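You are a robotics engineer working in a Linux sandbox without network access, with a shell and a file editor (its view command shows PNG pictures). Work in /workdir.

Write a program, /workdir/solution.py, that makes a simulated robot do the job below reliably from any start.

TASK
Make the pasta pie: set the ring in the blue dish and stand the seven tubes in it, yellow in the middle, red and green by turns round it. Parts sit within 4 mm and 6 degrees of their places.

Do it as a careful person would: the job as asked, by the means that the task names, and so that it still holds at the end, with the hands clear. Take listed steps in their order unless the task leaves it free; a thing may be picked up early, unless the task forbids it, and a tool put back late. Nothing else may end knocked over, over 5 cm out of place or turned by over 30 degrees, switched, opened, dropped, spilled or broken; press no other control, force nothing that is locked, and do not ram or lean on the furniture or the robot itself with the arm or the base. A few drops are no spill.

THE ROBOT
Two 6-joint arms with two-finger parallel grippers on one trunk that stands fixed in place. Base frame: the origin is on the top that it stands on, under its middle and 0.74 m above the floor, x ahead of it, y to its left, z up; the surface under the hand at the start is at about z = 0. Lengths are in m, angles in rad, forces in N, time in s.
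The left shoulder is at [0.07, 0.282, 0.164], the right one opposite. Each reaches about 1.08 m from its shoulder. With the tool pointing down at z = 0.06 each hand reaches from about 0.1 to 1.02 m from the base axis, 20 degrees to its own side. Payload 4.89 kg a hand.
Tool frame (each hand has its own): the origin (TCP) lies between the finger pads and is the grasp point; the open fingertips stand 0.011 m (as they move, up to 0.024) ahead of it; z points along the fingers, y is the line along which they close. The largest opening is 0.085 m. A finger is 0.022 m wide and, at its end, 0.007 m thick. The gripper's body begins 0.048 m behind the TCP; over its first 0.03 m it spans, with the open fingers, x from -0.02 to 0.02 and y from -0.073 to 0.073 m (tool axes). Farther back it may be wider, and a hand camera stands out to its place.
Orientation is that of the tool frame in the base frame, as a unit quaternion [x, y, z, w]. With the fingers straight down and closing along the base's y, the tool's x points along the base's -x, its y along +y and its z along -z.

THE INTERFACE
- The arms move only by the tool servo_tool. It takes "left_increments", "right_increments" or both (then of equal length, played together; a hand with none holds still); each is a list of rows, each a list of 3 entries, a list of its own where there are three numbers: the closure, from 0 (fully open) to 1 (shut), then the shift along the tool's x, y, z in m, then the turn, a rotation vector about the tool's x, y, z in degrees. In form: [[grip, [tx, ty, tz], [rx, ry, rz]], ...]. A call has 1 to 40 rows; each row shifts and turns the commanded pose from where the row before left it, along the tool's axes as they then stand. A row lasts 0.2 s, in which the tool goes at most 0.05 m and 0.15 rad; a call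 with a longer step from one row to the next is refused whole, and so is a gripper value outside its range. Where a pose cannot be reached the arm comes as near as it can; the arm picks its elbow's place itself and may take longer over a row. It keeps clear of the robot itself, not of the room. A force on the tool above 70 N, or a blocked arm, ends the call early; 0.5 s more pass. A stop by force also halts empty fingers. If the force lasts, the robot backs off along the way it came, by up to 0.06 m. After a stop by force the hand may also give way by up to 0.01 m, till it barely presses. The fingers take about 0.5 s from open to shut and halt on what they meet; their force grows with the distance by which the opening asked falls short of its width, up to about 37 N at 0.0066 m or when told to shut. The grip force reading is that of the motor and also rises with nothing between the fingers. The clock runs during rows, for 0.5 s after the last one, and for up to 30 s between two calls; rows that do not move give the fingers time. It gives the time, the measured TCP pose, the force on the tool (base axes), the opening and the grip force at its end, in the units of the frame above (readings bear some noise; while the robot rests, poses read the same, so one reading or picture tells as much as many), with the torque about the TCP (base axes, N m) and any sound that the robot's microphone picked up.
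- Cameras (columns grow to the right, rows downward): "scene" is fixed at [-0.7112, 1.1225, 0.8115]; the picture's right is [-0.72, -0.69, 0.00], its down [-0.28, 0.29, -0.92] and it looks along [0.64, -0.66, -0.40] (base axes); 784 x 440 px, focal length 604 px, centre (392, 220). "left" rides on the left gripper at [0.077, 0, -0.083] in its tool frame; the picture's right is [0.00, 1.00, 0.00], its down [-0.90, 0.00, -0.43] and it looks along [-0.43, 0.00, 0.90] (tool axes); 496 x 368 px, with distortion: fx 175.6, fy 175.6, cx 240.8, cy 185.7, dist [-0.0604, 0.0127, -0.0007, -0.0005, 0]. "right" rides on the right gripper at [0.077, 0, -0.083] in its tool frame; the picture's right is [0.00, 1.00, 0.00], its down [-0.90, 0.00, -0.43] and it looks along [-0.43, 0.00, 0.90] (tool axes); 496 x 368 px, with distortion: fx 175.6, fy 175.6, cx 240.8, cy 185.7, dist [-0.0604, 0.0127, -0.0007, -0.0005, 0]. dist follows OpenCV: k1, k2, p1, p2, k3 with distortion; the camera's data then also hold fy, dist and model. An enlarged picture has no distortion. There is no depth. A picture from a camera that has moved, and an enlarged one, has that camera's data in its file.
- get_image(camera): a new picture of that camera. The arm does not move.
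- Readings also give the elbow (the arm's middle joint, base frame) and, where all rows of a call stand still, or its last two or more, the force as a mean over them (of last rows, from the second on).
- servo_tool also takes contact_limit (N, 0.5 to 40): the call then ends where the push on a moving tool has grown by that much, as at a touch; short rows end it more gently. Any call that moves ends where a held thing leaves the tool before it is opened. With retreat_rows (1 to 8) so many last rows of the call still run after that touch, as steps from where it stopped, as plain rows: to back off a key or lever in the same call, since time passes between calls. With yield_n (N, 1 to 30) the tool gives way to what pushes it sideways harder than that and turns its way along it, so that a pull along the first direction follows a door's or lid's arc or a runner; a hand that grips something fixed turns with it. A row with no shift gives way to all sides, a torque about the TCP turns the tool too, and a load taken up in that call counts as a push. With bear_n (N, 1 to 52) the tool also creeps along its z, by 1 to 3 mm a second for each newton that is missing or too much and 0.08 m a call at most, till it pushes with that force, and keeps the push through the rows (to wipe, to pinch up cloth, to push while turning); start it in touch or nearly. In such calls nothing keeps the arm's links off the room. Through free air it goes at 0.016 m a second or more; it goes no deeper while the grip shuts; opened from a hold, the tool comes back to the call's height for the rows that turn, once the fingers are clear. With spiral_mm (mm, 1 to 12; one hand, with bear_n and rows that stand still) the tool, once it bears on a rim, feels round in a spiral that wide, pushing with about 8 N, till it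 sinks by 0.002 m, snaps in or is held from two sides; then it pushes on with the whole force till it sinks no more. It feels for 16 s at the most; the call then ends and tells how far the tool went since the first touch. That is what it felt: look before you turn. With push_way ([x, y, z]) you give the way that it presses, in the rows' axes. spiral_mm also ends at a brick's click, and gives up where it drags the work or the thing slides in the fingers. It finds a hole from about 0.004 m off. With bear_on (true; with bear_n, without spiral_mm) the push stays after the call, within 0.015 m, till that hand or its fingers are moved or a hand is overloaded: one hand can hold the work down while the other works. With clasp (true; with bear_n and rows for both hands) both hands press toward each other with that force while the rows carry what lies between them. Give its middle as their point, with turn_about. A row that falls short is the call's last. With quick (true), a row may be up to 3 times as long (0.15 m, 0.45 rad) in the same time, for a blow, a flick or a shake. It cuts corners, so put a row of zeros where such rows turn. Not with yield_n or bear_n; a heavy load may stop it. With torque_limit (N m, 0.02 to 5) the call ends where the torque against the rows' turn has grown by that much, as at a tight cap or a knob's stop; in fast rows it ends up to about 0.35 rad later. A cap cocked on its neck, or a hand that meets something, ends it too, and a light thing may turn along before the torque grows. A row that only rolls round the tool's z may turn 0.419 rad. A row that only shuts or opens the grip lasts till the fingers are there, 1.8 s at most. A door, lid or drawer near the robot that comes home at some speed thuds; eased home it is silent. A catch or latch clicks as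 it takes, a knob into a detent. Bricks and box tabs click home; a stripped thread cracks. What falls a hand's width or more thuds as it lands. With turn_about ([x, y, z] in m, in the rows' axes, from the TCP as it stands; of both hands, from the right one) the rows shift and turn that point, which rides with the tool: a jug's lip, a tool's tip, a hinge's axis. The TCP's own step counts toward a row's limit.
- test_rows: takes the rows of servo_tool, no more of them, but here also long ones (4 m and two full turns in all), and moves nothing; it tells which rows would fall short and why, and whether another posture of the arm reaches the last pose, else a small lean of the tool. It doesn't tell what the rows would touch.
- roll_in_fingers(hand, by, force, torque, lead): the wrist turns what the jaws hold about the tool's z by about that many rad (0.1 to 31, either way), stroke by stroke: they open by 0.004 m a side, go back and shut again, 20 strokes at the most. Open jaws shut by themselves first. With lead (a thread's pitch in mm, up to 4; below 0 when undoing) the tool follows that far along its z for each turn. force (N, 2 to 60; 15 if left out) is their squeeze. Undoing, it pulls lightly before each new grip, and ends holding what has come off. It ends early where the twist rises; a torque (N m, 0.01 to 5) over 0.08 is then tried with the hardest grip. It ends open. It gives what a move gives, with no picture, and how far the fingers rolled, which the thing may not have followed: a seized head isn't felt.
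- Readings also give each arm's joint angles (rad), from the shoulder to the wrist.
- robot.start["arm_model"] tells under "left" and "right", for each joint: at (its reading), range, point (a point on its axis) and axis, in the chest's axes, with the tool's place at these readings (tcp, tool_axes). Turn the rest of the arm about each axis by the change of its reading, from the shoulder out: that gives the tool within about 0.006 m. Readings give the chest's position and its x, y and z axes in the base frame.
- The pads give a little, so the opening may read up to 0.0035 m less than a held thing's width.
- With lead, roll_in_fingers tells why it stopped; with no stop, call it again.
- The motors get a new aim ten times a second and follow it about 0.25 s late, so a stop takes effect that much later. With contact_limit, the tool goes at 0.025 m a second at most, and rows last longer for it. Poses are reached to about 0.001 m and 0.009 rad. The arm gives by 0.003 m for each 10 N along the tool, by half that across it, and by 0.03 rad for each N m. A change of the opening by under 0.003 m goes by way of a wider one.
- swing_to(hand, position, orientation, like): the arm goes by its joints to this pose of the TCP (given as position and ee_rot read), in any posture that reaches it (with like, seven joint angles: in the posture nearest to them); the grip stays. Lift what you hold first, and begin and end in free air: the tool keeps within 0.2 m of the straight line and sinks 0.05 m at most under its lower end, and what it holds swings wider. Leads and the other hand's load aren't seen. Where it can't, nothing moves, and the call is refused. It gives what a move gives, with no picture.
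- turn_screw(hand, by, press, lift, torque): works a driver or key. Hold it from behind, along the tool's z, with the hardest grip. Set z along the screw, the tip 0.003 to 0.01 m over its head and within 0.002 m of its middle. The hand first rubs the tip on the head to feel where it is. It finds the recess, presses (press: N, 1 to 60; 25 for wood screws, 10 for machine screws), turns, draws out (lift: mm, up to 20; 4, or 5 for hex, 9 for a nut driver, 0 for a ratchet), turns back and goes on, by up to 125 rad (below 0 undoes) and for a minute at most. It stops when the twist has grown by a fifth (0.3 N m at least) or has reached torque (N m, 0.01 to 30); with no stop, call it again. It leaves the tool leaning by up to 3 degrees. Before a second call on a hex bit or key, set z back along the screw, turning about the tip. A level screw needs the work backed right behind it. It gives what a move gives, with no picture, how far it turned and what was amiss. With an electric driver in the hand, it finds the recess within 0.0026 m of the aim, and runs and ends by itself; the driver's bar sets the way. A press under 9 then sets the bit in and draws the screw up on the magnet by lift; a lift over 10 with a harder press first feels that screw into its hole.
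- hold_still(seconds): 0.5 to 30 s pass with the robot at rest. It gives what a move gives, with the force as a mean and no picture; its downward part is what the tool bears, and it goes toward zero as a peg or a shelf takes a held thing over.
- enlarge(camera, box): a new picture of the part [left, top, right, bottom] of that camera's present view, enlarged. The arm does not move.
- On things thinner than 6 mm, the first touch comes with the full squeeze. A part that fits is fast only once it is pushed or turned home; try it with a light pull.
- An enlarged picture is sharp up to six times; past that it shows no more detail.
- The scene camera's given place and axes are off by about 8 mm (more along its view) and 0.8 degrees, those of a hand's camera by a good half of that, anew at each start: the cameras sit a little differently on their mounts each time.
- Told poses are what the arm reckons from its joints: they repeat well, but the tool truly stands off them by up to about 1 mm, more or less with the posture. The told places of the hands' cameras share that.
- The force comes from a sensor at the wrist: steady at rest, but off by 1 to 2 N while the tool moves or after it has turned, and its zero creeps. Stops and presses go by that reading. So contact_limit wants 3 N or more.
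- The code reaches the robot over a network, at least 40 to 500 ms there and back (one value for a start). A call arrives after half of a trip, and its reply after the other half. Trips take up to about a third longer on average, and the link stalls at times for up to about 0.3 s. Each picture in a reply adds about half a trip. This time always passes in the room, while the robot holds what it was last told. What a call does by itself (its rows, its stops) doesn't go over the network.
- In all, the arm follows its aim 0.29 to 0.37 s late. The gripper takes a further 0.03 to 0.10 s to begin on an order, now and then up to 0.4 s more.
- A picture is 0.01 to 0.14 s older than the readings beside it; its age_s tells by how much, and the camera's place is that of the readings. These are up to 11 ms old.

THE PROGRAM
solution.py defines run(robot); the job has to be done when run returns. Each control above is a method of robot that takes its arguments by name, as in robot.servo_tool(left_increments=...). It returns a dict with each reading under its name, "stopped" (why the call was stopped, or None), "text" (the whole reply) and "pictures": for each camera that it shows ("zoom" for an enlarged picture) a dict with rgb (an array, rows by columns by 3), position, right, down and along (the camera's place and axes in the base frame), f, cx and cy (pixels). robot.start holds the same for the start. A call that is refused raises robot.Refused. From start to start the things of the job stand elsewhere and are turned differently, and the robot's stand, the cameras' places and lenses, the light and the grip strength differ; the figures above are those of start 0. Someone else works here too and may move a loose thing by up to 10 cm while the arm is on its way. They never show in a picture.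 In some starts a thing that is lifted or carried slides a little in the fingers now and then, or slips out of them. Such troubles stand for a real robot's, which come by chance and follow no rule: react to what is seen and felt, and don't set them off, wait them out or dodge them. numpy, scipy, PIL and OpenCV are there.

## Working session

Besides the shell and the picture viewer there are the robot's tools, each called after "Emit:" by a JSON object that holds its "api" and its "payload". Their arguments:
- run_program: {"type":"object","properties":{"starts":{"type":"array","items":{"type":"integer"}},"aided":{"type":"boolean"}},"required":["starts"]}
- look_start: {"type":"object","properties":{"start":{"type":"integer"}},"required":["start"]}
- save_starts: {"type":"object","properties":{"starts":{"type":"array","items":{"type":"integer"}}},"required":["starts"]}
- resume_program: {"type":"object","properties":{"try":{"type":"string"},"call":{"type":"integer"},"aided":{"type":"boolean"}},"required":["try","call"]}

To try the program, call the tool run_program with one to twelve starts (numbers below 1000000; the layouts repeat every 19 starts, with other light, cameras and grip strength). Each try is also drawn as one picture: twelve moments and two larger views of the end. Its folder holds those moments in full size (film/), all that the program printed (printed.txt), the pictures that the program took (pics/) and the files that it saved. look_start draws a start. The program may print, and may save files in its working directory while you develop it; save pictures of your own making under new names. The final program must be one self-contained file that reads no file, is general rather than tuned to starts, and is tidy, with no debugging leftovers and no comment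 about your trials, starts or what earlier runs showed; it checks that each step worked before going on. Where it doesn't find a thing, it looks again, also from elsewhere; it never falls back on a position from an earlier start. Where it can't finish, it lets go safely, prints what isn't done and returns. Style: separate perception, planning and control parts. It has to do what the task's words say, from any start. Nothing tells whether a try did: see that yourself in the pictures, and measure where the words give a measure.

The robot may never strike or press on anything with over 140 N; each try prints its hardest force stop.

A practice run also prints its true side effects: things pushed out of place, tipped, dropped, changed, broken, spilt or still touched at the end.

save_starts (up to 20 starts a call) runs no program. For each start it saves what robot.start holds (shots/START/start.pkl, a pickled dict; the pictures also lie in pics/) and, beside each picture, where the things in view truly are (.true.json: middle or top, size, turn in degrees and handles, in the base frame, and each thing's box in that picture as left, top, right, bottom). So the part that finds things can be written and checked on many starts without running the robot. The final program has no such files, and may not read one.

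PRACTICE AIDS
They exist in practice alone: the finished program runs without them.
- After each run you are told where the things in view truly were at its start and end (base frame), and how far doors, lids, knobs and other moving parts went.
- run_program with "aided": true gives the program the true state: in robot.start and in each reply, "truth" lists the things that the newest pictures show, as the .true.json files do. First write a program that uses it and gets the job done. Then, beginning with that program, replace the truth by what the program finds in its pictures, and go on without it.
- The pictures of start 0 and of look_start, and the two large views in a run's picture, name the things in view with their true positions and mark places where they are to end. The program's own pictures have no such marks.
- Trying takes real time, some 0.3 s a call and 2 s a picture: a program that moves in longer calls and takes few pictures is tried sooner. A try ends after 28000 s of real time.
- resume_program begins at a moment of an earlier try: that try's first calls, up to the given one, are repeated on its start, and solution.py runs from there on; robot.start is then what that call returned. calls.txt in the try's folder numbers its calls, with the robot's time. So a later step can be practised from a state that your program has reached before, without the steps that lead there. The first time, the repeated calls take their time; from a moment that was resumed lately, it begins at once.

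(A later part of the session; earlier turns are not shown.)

```bash
cd /workdir/dev && wc -l p*.py && cat p0_common.py && cat p3_control.py
```

```text
  216 p0_common.py
  729 p1_perception.py
  414 p2_planning.py
  467 p3_control.py
 1826 total
"""Pasta pie: set the baking ring in the blue dish and stand seven tubes in it.

The program works in rounds. Each round it looks at the table and into the dish
with the hand cameras, does the next step that is still missing, and so checks
the step before it. The file has four parts: shapes, perception, planning and
control. Lengths are in metres and angles in radians; a pose is a 4 x 4 matrix
in the base frame.
"""
import copy
import itertools
from contextlib import suppress
from dataclasses import dataclass, field, replace

import cv2
import numpy as np
from scipy.ndimage import gaussian_filter1d, map_coordinates
from scipy.optimize import least_squares
from scipy.spatial.transform import Rotation

# =============================================================================
# Shapes
# =============================================================================

DEG = np.pi / 180
UP = np.array([0.0, 0.0, 1.0])

TUBE_RADIUS, TUBE_LENGTH = 0.015, 0.048
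FILLING_RADIUS, FILLING_DEPTH, LIP_DEPTH = 0.01263, 0.0015, 0.00085
RING_RADIUS, RING_WALL, RING_HEIGHT = 0.048, 0.003, 0.034  # radius to mid-wall
RIM_RADIUS = 0.0485  # of the bright band that the ring's top shows
CLASP_REACH, CLASP_HALF = 0.056, np.array([0.0056, 0.01, 0.01])
DISH_RADIUS, DISH_BORE, DISH_HEIGHT, DISH_FLOOR = 0.0599, 0.051, 0.0167, 0.008
TABLE_HALF = np.array([0.4, 0.6])
BOARD_COUNT, BOARD_HALF = 2, np.array([0.065, 0.07, 0.005])
LEAFLET_WIDTH, LEAFLET_LENGTH, LEAFLET_DEPTH, LEAFLET_LEAN = 0.42, 0.297, 0.195, 30 * DEG

# The pie as the leaflet draws it: the ring's clasp as seen from the robot, then
# each tube in the leaflet's order, with its bearing from the clasp (None: middle).
CLASP_BEARING = -110 * DEG
TUBE_PITCH = 0.031
RECIPE = (("green", 140), ("red", 80), ("red", 200), ("green", 260),
          ("yellow", None), ("green", 20), ("red", 320))
COLOURS = ("green", "red", "yellow")
TOLERANCE = 0.004

FULL_OPENING = 0.085


def unit(vectors):
    return vectors / np.maximum(np.linalg.norm(vectors, axis=-1, keepdims=True), 1e-12)


def heading(angles):
    """Level unit vectors at these bearings."""
    angles = np.asarray(angles, float)
    return np.stack([np.cos(angles), np.sin(angles), np.zeros_like(angles)], -1)


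def round_about(count):
    return np.arange(count) * 2 * np.pi / count


def lattice(*ranges):
    """Every combination of the given values, one to a row."""
    return np.stack(np.meshgrid(*ranges, indexing="ij"), -1).reshape(-1, len(ranges)).astype(float)


def level_gap(a, b):
    return np.linalg.norm(np.asarray(a)[..., :2] - np.asarray(b)[..., :2], axis=-1)


def turn(vector):
    return Rotation.from_rotvec(vector).as_matrix()


def turn_between(a, b):
    """Rotation vector that takes pose a to pose b, in the axes of a."""
    return Rotation.from_matrix(a[:3, :3].T @ b[:3, :3]).as_rotvec()


def tipped(axis):
    """The least rotation that takes the vertical to this axis."""
    return turn(unit(np.cross(UP, axis)) * np.arccos(np.clip(axis[2], -1, 1)))


def wrapped(angle):
    return (angle + np.pi) % (2 * np.pi) - np.pi


def make_pose(position, axes=None):
    pose = np.eye(4)
    pose[:3, 3] = position
    if axes is not None:
        pose[:3, :3] = axes
    return pose


def shifted(pose, shift):
    return make_pose(pose[:3, 3] + shift, pose[:3, :3])


def place(pose, points):
    """Points given in the frame of a pose, in the base frame."""
    return points @ pose[:3, :3].T + pose[:3, 3]


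def within(pose, points):
    """Points given in the base frame, in the frame of a pose."""
    return (points - pose[:3, 3]) @ pose[:3, :3]


def between(a, b, share):
    return make_pose(a[:3, 3] + share * (b[:3, 3] - a[:3, 3]), a[:3, :3] @ turn(share * turn_between(a, b)))


def steps(a, b, length, angle):
    """Poses along the straight way from a to b (without a), at most so far apart."""
    count = int(np.ceil(max(np.linalg.norm(b[:3, 3] - a[:3, 3]) / length,
                            np.linalg.norm(turn_between(a, b)) / angle, 1)))
    return [between(a, b, (k + 1) / count) for k in range(count)]


def pointing_down(yaw=0.0, pitch=0.0):
    """Tool axes with the fingers down; a positive pitch swings the view backward."""
    return turn(yaw * UP) @ np.diag([-1.0, 1.0, -1.0]) @ turn([0.0, pitch, 0.0])


def fingertip(opening):
    """How far the fingertips stand ahead of the TCP."""
    return float(np.interp(opening, [0.0, 0.017, 0.03, 0.043, 0.06, 0.085],
                           [0.024, 0.0242, 0.0236, 0.0224, 0.019, 0.011]))


def hand_boxes(opening):
    """The gripper and its camera as boxes (x, y and z ranges) in the tool frame."""
    pad, tip = opening / 2, fingertip(opening)
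    finger = [((-0.011, 0.011), (pad, pad + 0.007), (tip - 0.038, tip)),
              ((-0.007, 0.007), (pad + 0.007, pad + 0.0135), (tip - 0.04, tip - 0.007)),
              ((-0.014, 0.014), (pad, pad + 0.033), (-0.048, tip - 0.04))]
    mirrored = [(x, (-y[1], -y[0]), z) for x, y, z in finger]
    return finger + mirrored + [((-0.02, 0.02), (-0.073, 0.073), (-0.09, -0.048)),
                                ((-0.054, -0.03), (-0.02, 0.02), (-0.118, -0.078)),
                                ((0.06, 0.093), (-0.014, 0.014), (-0.115, -0.081))]


@dataclass(eq=False)
class Tube:
    colour: str
    centre: np.ndarray
    axis: np.ndarray = field(default_factory=UP.copy)

    @property
    def upright(self):
        return abs(self.axis[2]) > np.cos(5 * DEG)

    @property
    def top(self):
        return self.centre + self.axis * TUBE_LENGTH / 2

    @property
    def pose(self):
        across = unit(np.cross(self.axis, [1.0, 0.0, 0.0] if abs(self.axis[2]) > 0.7 else UP))
        return make_pose(self.centre, np.c_[across, np.cross(self.axis, across), self.axis])

    def moved(self, pose):
        return Tube(self.colour, place(pose, self.centre), pose[:3, :3] @ self.axis)

    def surface(self, margin=0.0):
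        rim = heading(round_about(12)) * (TUBE_RADIUS + margin)
        levels = np.linspace(-1, 1, 3) * (TUBE_LENGTH / 2 + margin)
        return place(self.pose, np.vstack([rim + UP * level for level in levels]))


@dataclass(eq=False)
class Ring:
    pose: np.ndarray  # of its foot, with x toward the clasp
    clasp_seen: bool = True

    @property
    def centre(self):
        return place(self.pose, UP * RING_HEIGHT / 2)

    @property
    def top(self):
        return place(self.pose, UP * RING_HEIGHT)

    @property
    def axis(self):
        return self.pose[:3, 2]

    @property
    def bearing(self):
        return np.arctan2(self.pose[1, 0], self.pose[0, 0])

    def moved(self, pose):
        return replace(self, pose=pose @ self.pose)

    def surface(self):
        rim = heading(round_about(36)) * (RING_RADIUS + RING_WALL / 2)
        return place(self.pose, np.vstack([rim, rim + UP * RING_HEIGHT]))


def ring_at(centre, axis=UP):
    return Ring(make_pose(centre - axis * RING_HEIGHT / 2, tipped(axis)), clasp_seen=False)


@dataclass
class Scene:
    """What stands where. The dish and the leaflet are placed by their feet, the table by its middle."""
    table: np.ndarray = None
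    leaflet: np.ndarray = None
    dish: np.ndarray = None
    ring: Ring = None
    boards: list = field(default_factory=list)
    loose: list = field(default_factory=list)  # tubes outside the dish
    in_dish: list = field(default_factory=list)
# =============================================================================
# Control
# =============================================================================

MOST_ROUNDS, MOST_SETBACKS, MOST_SETBACKS_IN_A_ROW, MOST_TOUCH_UPS = 150, 30, 8, 3

# Where the left hand stands to look over the table, as (x, y, z, pitch); the right one mirrors it.
# The first two cover the table, and the others are visited while something is still missing.
LOOKOUTS = ((0.40, 0.20, 0.36, -6), (0.44, 0.30, 0.36, 18), (0.30, 0.12, 0.25, 35), (0.46, 0.34, 0.36, -18))
LOOKOUT_BOXES = ([0, 0, 300, 222], [196, 0, 496, 222])

# Views of the dish that calibrate the left hand's camera, as (y from the dish, z, yaw).
CALIBRATION = ((0.0, 0.26, 0), (0.07, 0.14, 0), (-0.07, 0.14, 0), (0.0, 0.12, -110), (0.0, 0.12, 100), (0.0, 0.12, 0))

# Pairs of views into the dish, as (y from the dish, yaw).
PIE_VIEWS = (((0.03, 0), (-0.03, 0)), ((0.0, 90), (0.0, -90)))


class Setback(Exception):
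    """A step did not work out. The next round looks again and goes on from what it finds."""


class Hand:
    """One arm with its gripper and camera."""

    def __init__(self, robot, side):
        self.robot, self.side, self.sign = robot, side, 1 if side == "left" else -1
        self.reading = robot.start
        self.arm = Arm(robot.start["arm_model"][side], np.array(robot.start["chest position"]))
        self.aim, self.opening = self.pose, FULL_OPENING  # as last commanded
        self.misses = []  # poses of the grasps that came to nothing
        self.lens = robot.start["pictures"][side]
        self.camera = np.linalg.inv(self.pose) @ make_pose(
            self.lens["position"], np.c_[self.lens["right"], self.lens["down"], self.lens["along"]])
        self.mount, self.sauce_hue = np.zeros(6), None  # of its camera, once calibrated

    @property
    def pose(self):
        return make_pose(self.reading[self.side + "_position"],
                         Rotation.from_quat(self.reading[self.side + "_ee_rot"]).as_matrix())

    @property
    def width(self):
        return self.reading[self.side + "_width"]

    def rows(self, poses):
        grip = float(np.clip(1 - self.opening / FULL_OPENING, 0, 1))
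        return {self.side + "_increments": [[grip, within(a, b[:3, 3]).tolist(), (turn_between(a, b) / DEG).tolist()]
                                            for a, b in zip([self.aim, *poses], poses)]}

    def can_follow(self, route, end):
        stride = len(route) // 38 + 1
        try:
            return "every row is in reach" in self.robot.test_rows(**self.rows(route[::-stride][::-1] + [end]))
        except self.robot.Refused:
            return False

    def follow(self, poses, step=0.045, **options):
        """Move through these poses and come to rest. Returns why it was stopped, or None."""
        poses = [pose for a, b in zip([self.aim, *poses], poses) for pose in steps(a, b, step, 0.13)]
        poses += poses[-1:] * (3 if len(poses) > 4 and not options else 1)
        for first in range(0, len(poses), 40):
            part = poses[first:first + 40]
            self.reading = self.robot.servo_tool(**self.rows(part), **options)
            self.aim = part[-1]
            if self.reading["stopped"]:
                break
        short, askew = np.linalg.norm([self.pose[:3, 3] - self.aim[:3, 3], turn_between(self.aim, self.pose)], axis=1)
        # The arm sticks and slips about its aim, so a small miss only counts in part.
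        self.aim = between(self.aim, self.pose, 0.25 if short < 0.002 and askew < DEG else 1.0)
        return self.reading["stopped"] or ("the arm fell short" if short > 0.006 else None)

    def move(self, poses, **options):
        stopped = self.follow(poses, **options)
        if stopped:
            raise Setback(stopped)

    def feel_to(self, pose, step, force=4):
        """Go toward a pose until something is touched. Returns how far the tool stays above it."""
        self.follow([pose], step, contact_limit=force)
        return self.pose[2, 3] - pose[2, 3]

    def set_opening(self, opening):
        if opening != self.opening:
            self.opening = opening
            self.follow([self.aim])

    def look(self, box):
        picture = self.robot.enlarge(camera=self.side, box=box)["pictures"]["zoom"]
        gripper = [place(self.pose, lattice(*part)) for part in hand_boxes(self.width)[:7]]
        return View(picture, self.mount).without(gripper)

    def look_at(self, point, radius):
        """An enlarged view of what lies within a radius of a point."""
        *across, depth = within(self.pose @ self.camera, point)
        slope = np.array(across) / depth
        spread, (k1, k2) = slope @ slope, self.lens["dist"][:2]
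        middle = [self.lens["cx"], self.lens["cy"]] + self.lens["f"] * slope * (1 + k1 * spread + k2 * spread ** 2)
        size = np.array(self.lens["rgb"].shape[1::-1])
        half = np.minimum(self.lens["f"] * radius / depth * np.sqrt(1 + spread) * size / size[1], size / 2)
        middle = np.clip(middle, half, size - half)
        return self.look(np.r_[middle - half, middle + half].astype(int).tolist())


class Cook:
    """Makes the pie, one hand at a time."""

    def __init__(self, robot):
        self.hands = [Hand(robot, "left"), Hand(robot, "right")]
        self.hand = self.hands[0]  # the one at work
        self.setbacks = (Setback, robot.Refused)
        self.scene = Scene()
        self.dish_known = self.table_known = False
        self.pie_seen_by = None  # the hand that has seen the pie as it is now
        self.held = self.grasp = None  # what the hand holds, in the tool frame, and how it was taken
        self.setbacks_in_a_row = self.touch_ups = 0

    # --- Getting about ---

    def other(self, hand):
        return self.hands[hand is self.hands[0]]

    def planner(self, hand, but=None, room_at=None):
        """A planner for this hand; with `room_at`, for when the other one has made room at that spot."""
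        other = self.other(hand)
        pose = other.pose if room_at is None else rest_pose(self.scene, other.arm, room_at)
        return Planner(self.scene, hand.arm, other.arm, pose, but)

    def go(self, hand, goal):
        if np.allclose(hand.pose, goal, atol=0.01):
            return
        load = self.held.surface() if self.held and hand is self.hand else NO_LOAD
        for route in self.planner(hand).routes(hand.aim, goal, max(hand.width, hand.opening), load):
            if hand.can_follow(route, goal):
                hand.move(route)
                return
        raise Setback("there is no clear way for the arm")

    def over_dish(self, aside=0.0, height=HOVER_HEIGHT + 0.01, yaw=0.0):
        return make_pose(self.scene.dish + [0.0, aside, height], pointing_down(yaw))

    def use(self, hand, spot=None):
        """Make this the hand at work, with the other one out of its way."""
        other = self.other(hand)
        rest = rest_pose(self.scene, other.arm, self.scene.dish if spot is None else spot)
        if hand.sign * hand.pose[1, 3] < -0.15 and not np.allclose(other.pose, rest, atol=0.01):
            self.go(hand, self.over_dish())
        self.go(other, rest)
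        self.hand = hand

    def approach(self, visits):
        """Go above the first of these visits that the arm can make, and return it."""
        for visit in itertools.islice(visits, 160):
            if self.hand.can_follow(visit.route, visit.pose):
                self.hand.move(visit.route)
                return visit
        raise Setback("the hand has no room there")

    def rise(self):
        pose = self.hand.aim
        if pose[2, 3] < HOVER_HEIGHT - 0.005:
            self.hand.follow(steps(pose, shifted(pose, UP * 0.016), 0.008, 1) + [hover_over(pose)])

    # --- Looking ---

    def survey(self):
        """Look over the table, from further places while something is missing or setbacks keep coming."""
        views, calibrated = [], all(hand.mount.any() for hand in self.hands)
        dish, dish_leeway = self.scene.dish, 0.02 if self.dish_known else 0.0
        least = np.clip(self.setbacks_in_a_row, 2, len(LOOKOUTS))
        for count, (x, y, z, pitch) in enumerate(LOOKOUTS, 1):
            for hand in (self.hand, self.other(self.hand)):
                with suppress(Setback):
                    if count > 2 and self.scene.dish is not None:
                        self.use(hand)
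                    hand.opening = FULL_OPENING
                    self.go(hand, make_pose([x, y * hand.sign, z], pointing_down(0.0, pitch * DEG)))
                views += [hand.look(box) for box in LOOKOUT_BOXES]
            if count >= least and read_table(views, self.scene, dish_leeway, dish_only=not calibrated):
                break
        if self.scene.dish is None:
            raise Setback("the dish was not found")
        if self.scene.dish is not dish:
            self.pie_seen_by = None
        self.dish_known, self.table_known = True, calibrated

    def calibrate(self, hand):
        """Find how the hand's camera sits on its mount, from views of the dish."""
        self.use(hand)
        views = []
        for aside, height, yaw in CALIBRATION:
            self.go(hand, self.over_dish(aside * hand.sign, height, yaw * hand.sign * DEG))
            views.append(hand.look_at(self.scene.dish + UP * DISH_HEIGHT, 0.08))
        dish, mount, share = fit_dish(views, self.scene.dish, calibrate=True)
        if share < 0.4:
            self.dish_known = False
            raise Setback("the views of the dish do not agree")
        self.scene.dish, hand.mount = dish, mount
        hand.sauce_hue = find_sauce_hue(views, self.scene)

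    def check_dish(self, views, leeway):
        """Where these close views show the dish, provided that it has not been moved."""
        dish, _, share = fit_dish(views, self.scene.dish)
        if share < 0.15 or level_gap(dish, self.scene.dish) > leeway:
            self.dish_known = False
            raise Setback("the dish is not where it was")
        return dish

    def inspect_pie(self, hand):
        """Look into the dish from two places, and from two more if a tube is astray or may be hidden."""
        self.use(hand)
        hand.opening, views = FULL_OPENING, []
        for places in PIE_VIEWS:
            for aside, yaw in places:
                self.go(hand, self.over_dish(aside, yaw=yaw * DEG))
                views.append(hand.look_at(self.scene.dish + UP * 0.035, 0.07))
            move_dish(self.scene, self.check_dish(views, 0.015))
            read_pie(views, self.scene, hand.sauce_hue)
            if not strays(self.scene) and (all_tubes_found(self.scene) or not self.scene.in_dish):
                break
        self.pie_seen_by = hand

    def look_closely(self, thing):
        """From above a thing, place it and its neighbours anew, and return it."""
        if thing in self.scene.in_dish:
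            return thing
        hand, views = self.hand, [self.hand.look_at(thing.centre, 0.09)]
        self.table_known &= read_near(views, self.scene, thing.centre)
        if isinstance(thing, Ring):
            with suppress(Setback):
                self.go(hand, shifted(hand.aim, (thing.centre - hand.aim[:3, 3]) * [1, 1, 0]))
                views.append(hand.look_at(thing.centre, 0.09))
            thing = self.scene.ring = fit_ring(views, self.scene, thing.centre, 0.012)
        else:
            alike = [tube for tube in self.scene.loose
                     if tube.colour == thing.colour and level_gap(tube.centre, thing.centre) < 0.03]
            thing = min(alike, key=lambda tube: level_gap(tube.centre, thing.centre), default=None)
        if thing is None:
            raise Setback("the thing is not where it was")
        return thing

    def look_at_held(self):
        """See how the held thing sits in the fingers now, and that the dish is still below."""
        self.check_hold()
        hand, thing = self.hand, self.held.moved(self.hand.pose)
        if isinstance(thing, Ring):
            thing, _ = fit_rim([hand.look_at(thing.top, 0.068)], thing, 0.008, (1, 0, 1, 0, 1, 0), hand.pose)
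        else:
            thing = fit_held_tube(hand.look_at(thing.top, 0.028), thing, hand.pose)
        if thing is None:
            raise Setback("the thing does not sit in the fingers as it should")
        self.held = thing.moved(np.linalg.inv(hand.pose))
        self.check_dish([hand.look_at(self.scene.dish + UP * DISH_HEIGHT, 0.075)], 0.003)

    # --- Handling ---

    def choose(self, things):
        """The thing among these that is easiest to take, and the hand for it; None if none can be taken."""
        choices = []
        for thing, hand in itertools.product(things, self.hands):
            if grasp := next(self.planner(hand, thing, thing.centre).pick_ups(hand.aim, thing, hand.misses), None):
                choices.append((grasp.cost + 0.4 * (hand is not self.hand), thing, hand))
        return min(choices, key=lambda choice: choice[0])[1:] if choices else None

    def take(self, thing, hand):
        hand.misses.append(make_pose(thing.centre))
        self.use(hand, thing.centre)
        hand.opening = FULL_OPENING
        hand.misses[-1] = self.approach(self.planner(hand, thing).pick_ups(hand.aim, thing, hand.misses[:-1])).pose
        thing = self.look_closely(thing)
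        grasp = self.approach(self.planner(hand, thing).pick_ups(hand.aim, thing, hand.misses[:-1]))
        if level_gap(thing.centre, self.scene.dish) < 2 * DISH_RADIUS:
            self.pie_seen_by = None
        hand.set_opening(grasp.opening)
        if hand.feel_to(shifted(grasp.pose, UP * 0.025), 0.005, 6) > 0.004 or hand.feel_to(grasp.pose, 0.003, 5) > 0.004:
            raise Setback("the fingers met something on the way down")
        hand.set_opening(max(grasp.width - 0.008, 0.0))
        self.held, self.grasp = thing.moved(np.linalg.inv(grasp.pose)), grasp
        self.check_hold()
        hand.misses.pop()
        self.setbacks_in_a_row = 0
        forget(self.scene, thing)
        self.rise()
        self.check_hold()

    def holds(self):
        return self.held is not None and -0.0025 < self.hand.width - self.grasp.width < 0.003

    def check_hold(self):
        if not self.holds():
            raise Setback("the fingers do not hold what they should")

    def release(self, play):
        """Open the fingers by this much and rise."""
        self.hand.set_opening(min(self.hand.width + play, FULL_OPENING))
        self.held = None
        self.rise()

    def set_down(self):
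        """Set the held thing down on a free spot of the table, upright if the grasp allows."""
        hand = self.hand
        visit = self.approach(self.planner(hand).set_downs(hand.aim, self.held.surface(), self.grasp.rest_pitch))
        self.check_hold()
        if hand.feel_to(shifted(visit.pose, UP * 0.015), 0.005, 6) > 0.003:
            raise Setback("the spot is not free")
        hand.feel_to(shifted(visit.pose, UP * -0.006), 0.0015)
        self.check_hold()
        remember(self.scene, self.held.moved(hand.pose))
        self.release(0.016)

    def set_ring(self, ring, hand):
        """Bring the ring into the dish, with its clasp as the leaflet shows it."""
        def seat():
            return (make_pose(self.scene.dish + UP * DISH_FLOOR, turn(UP * CLASP_BEARING))
                    @ np.linalg.inv(self.held.pose))

        self.take(ring, hand)
        self.pie_seen_by = None
        self.go(hand, hover_over(seat()))
        self.look_at_held()
        for aside in (np.zeros(3), *heading(round_about(6)[[0, 3, 1, 4, 2, 5]]) * 0.0015):
            hand.move([shifted(seat(), aside + UP * (0.012 if aside.any() else 0.022))])
            if hand.feel_to(shifted(seat(), aside - UP * 0.003), 0.0015) < 0.007:
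                self.check_hold()
                remember(self.scene, self.held.moved(hand.pose))
                self.release(0.01)
                return
            hand.move([shifted(hand.aim, UP * 0.003)])
        raise Setback("the ring caught on the dish")

    def put_aside(self, things):
        """Set the first of these things that can be taken on a free spot. Returns whether there was one."""
        for thing in things:
            if choice := self.choose([thing]):
                self.take(*choice)
                self.set_down()
                return True
        return False

    def stand_in_pie(self, tube, hand, slot):
        """Take a tube and stand it in the slot of this number, or on the table if it could only be taken aslant."""
        self.take(tube, hand)
        if abs(self.held.axis[2]) < 0.99 or not tube.upright:
            self.set_down()
            return
        self.pie_seen_by = None
        way = way_into(self.scene, slots(self.scene)[slot][1])
        wishes = insertions(self.held, way[-1], round_about(36))
        pose = self.approach(self.planner(hand).visits(hand.aim, wishes, self.held.surface())).pose
        for _ in range(3):
            self.look_at_held()
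            if self.insert(way, np.arctan2(-pose[1, 0], -pose[0, 0])):
                self.release(RELEASE_OPENING - hand.width)
                return
            self.rise()
        raise Setback("the tube caught on its way in")

    def insert(self, way, yaw):
        """Lower the held tube along its way by feel. Returns whether it went in."""
        hand = self.hand
        visit = next(self.planner(hand).visits(hand.aim, insertions(self.held, way[-1], [yaw])), None)
        if visit is None:
            raise Setback("the hand has no room there")
        past_tubes, past_ring = (holding_upright(self.held, centre, yaw) for centre in way[:2])
        hand.move([shifted(past_tubes, UP * (TUBE_LENGTH + height)) for height in (0.009, 0.005)])
        for pose, height in ((past_tubes, RING_HEIGHT + 0.007), (past_ring, RING_HEIGHT + 0.003),
                             (past_ring, RING_HEIGHT - 0.006)):
            if hand.feel_to(shifted(pose, UP * height), 0.0015) > 0.003:
                return False
        hand.feel_to(visit.pose, 0.002, 5)
        self.check_hold()
        return place(hand.pose, self.held.centre)[2] - way[-1][2] < TUBE_BITE + 0.006

    def let_go(self):
        """After a setback: put down what the hand still holds, and leave it open and raised."""
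        self.table_known = False
        if self.held is not None:
            self.pie_seen_by = None
        for put_down in (self.set_down, self.put_back):
            if self.holds():
                with suppress(*self.setbacks):
                    self.rise()
                    put_down()
        if self.holds():
            self.hand.feel_to(shifted(self.hand.aim, UP * -self.held.moved(self.hand.aim).surface()[:, 2].min()), 0.003)
        self.release(0.013 if self.held else 0.0)

    def put_back(self):
        self.go(self.hand, hover_over(self.grasp.pose))
        self.hand.feel_to(self.grasp.pose, 0.003)
        self.release(0.013)

    # --- The job ---

    def next_step(self):
        """Do the next thing that the pie lacks. Returns whether the pie was found complete."""
        scene = self.scene
        if not self.dish_known:
            self.survey()
        for hand in self.hands[::-1]:
            if not hand.mount.any():
                self.calibrate(hand)
        if self.pie_seen_by is None:
            self.inspect_pie(self.hand)
        wrong = strays(scene)
        untidy = strays(scene, 0.75 * TOLERANCE) if self.touch_ups < MOST_TOUCH_UPS else []
        if not (undone(scene) or untidy):
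            return True
        if not self.table_known:
            self.survey()
        elif wrong:
            if not self.put_aside(wrong + in_the_way(scene, wrong[0])):
                raise Setback("a tube that is wrong in the dish cannot be taken out")
        elif untidy:
            self.touch_ups += 1
            self.put_aside(untidy)
        elif not ring_is_set(scene):
            self.add_ring()
        else:
            self.add_tube()
        return False

    def add_ring(self):
        if self.scene.ring is None or not (choice := self.choose([self.scene.ring])):
            raise Setback("the ring is not to be had")
        if self.pie_seen_by is choice[1]:
            self.set_ring(*choice)
        else:
            self.inspect_pie(choice[1])

    def add_tube(self):
        for slot in empty_slots(self.scene):
            if choice := self.choose([tube for tube in self.scene.loose if tube.colour == RECIPE[slot][0]]):
                break
        else:
            self.pie_seen_by = None
            raise Setback("the missing tubes are not to be had")
        tube, hand = choice
        if self.pie_seen_by is hand or not tube.upright:
            self.stand_in_pie(tube, hand, slot)
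        else:
            self.inspect_pie(hand)

    def make_pie(self):
        for hand in self.hands:
            hand.follow([shifted(hand.aim, UP * max(SAFE_HEIGHT - hand.aim[2, 3], 0.0))])
        done, setbacks = False, 0
        for _ in range(MOST_ROUNDS):
            try:
                done = self.next_step()
            except self.setbacks as setback:
                self.note(setback)
                self.let_go()
                setbacks, self.setbacks_in_a_row = setbacks + 1, self.setbacks_in_a_row + 1
            if done or setbacks >= MOST_SETBACKS or self.setbacks_in_a_row >= MOST_SETBACKS_IN_A_ROW:
                break
        for hand in (self.hand, self.other(self.hand)):
            with suppress(*self.setbacks):
                self.go(hand, make_pose([0.44, 0.3 * hand.sign, SAFE_HEIGHT], pointing_down()))
        print("The pasta pie is made." if done else "Not done: " + "; ".join(undone(self.scene) or ["the last check"]))

    def note(self, setback):
        print("Looking again:", setback)


def run(robot):
    Cook(robot).make_pie()
```

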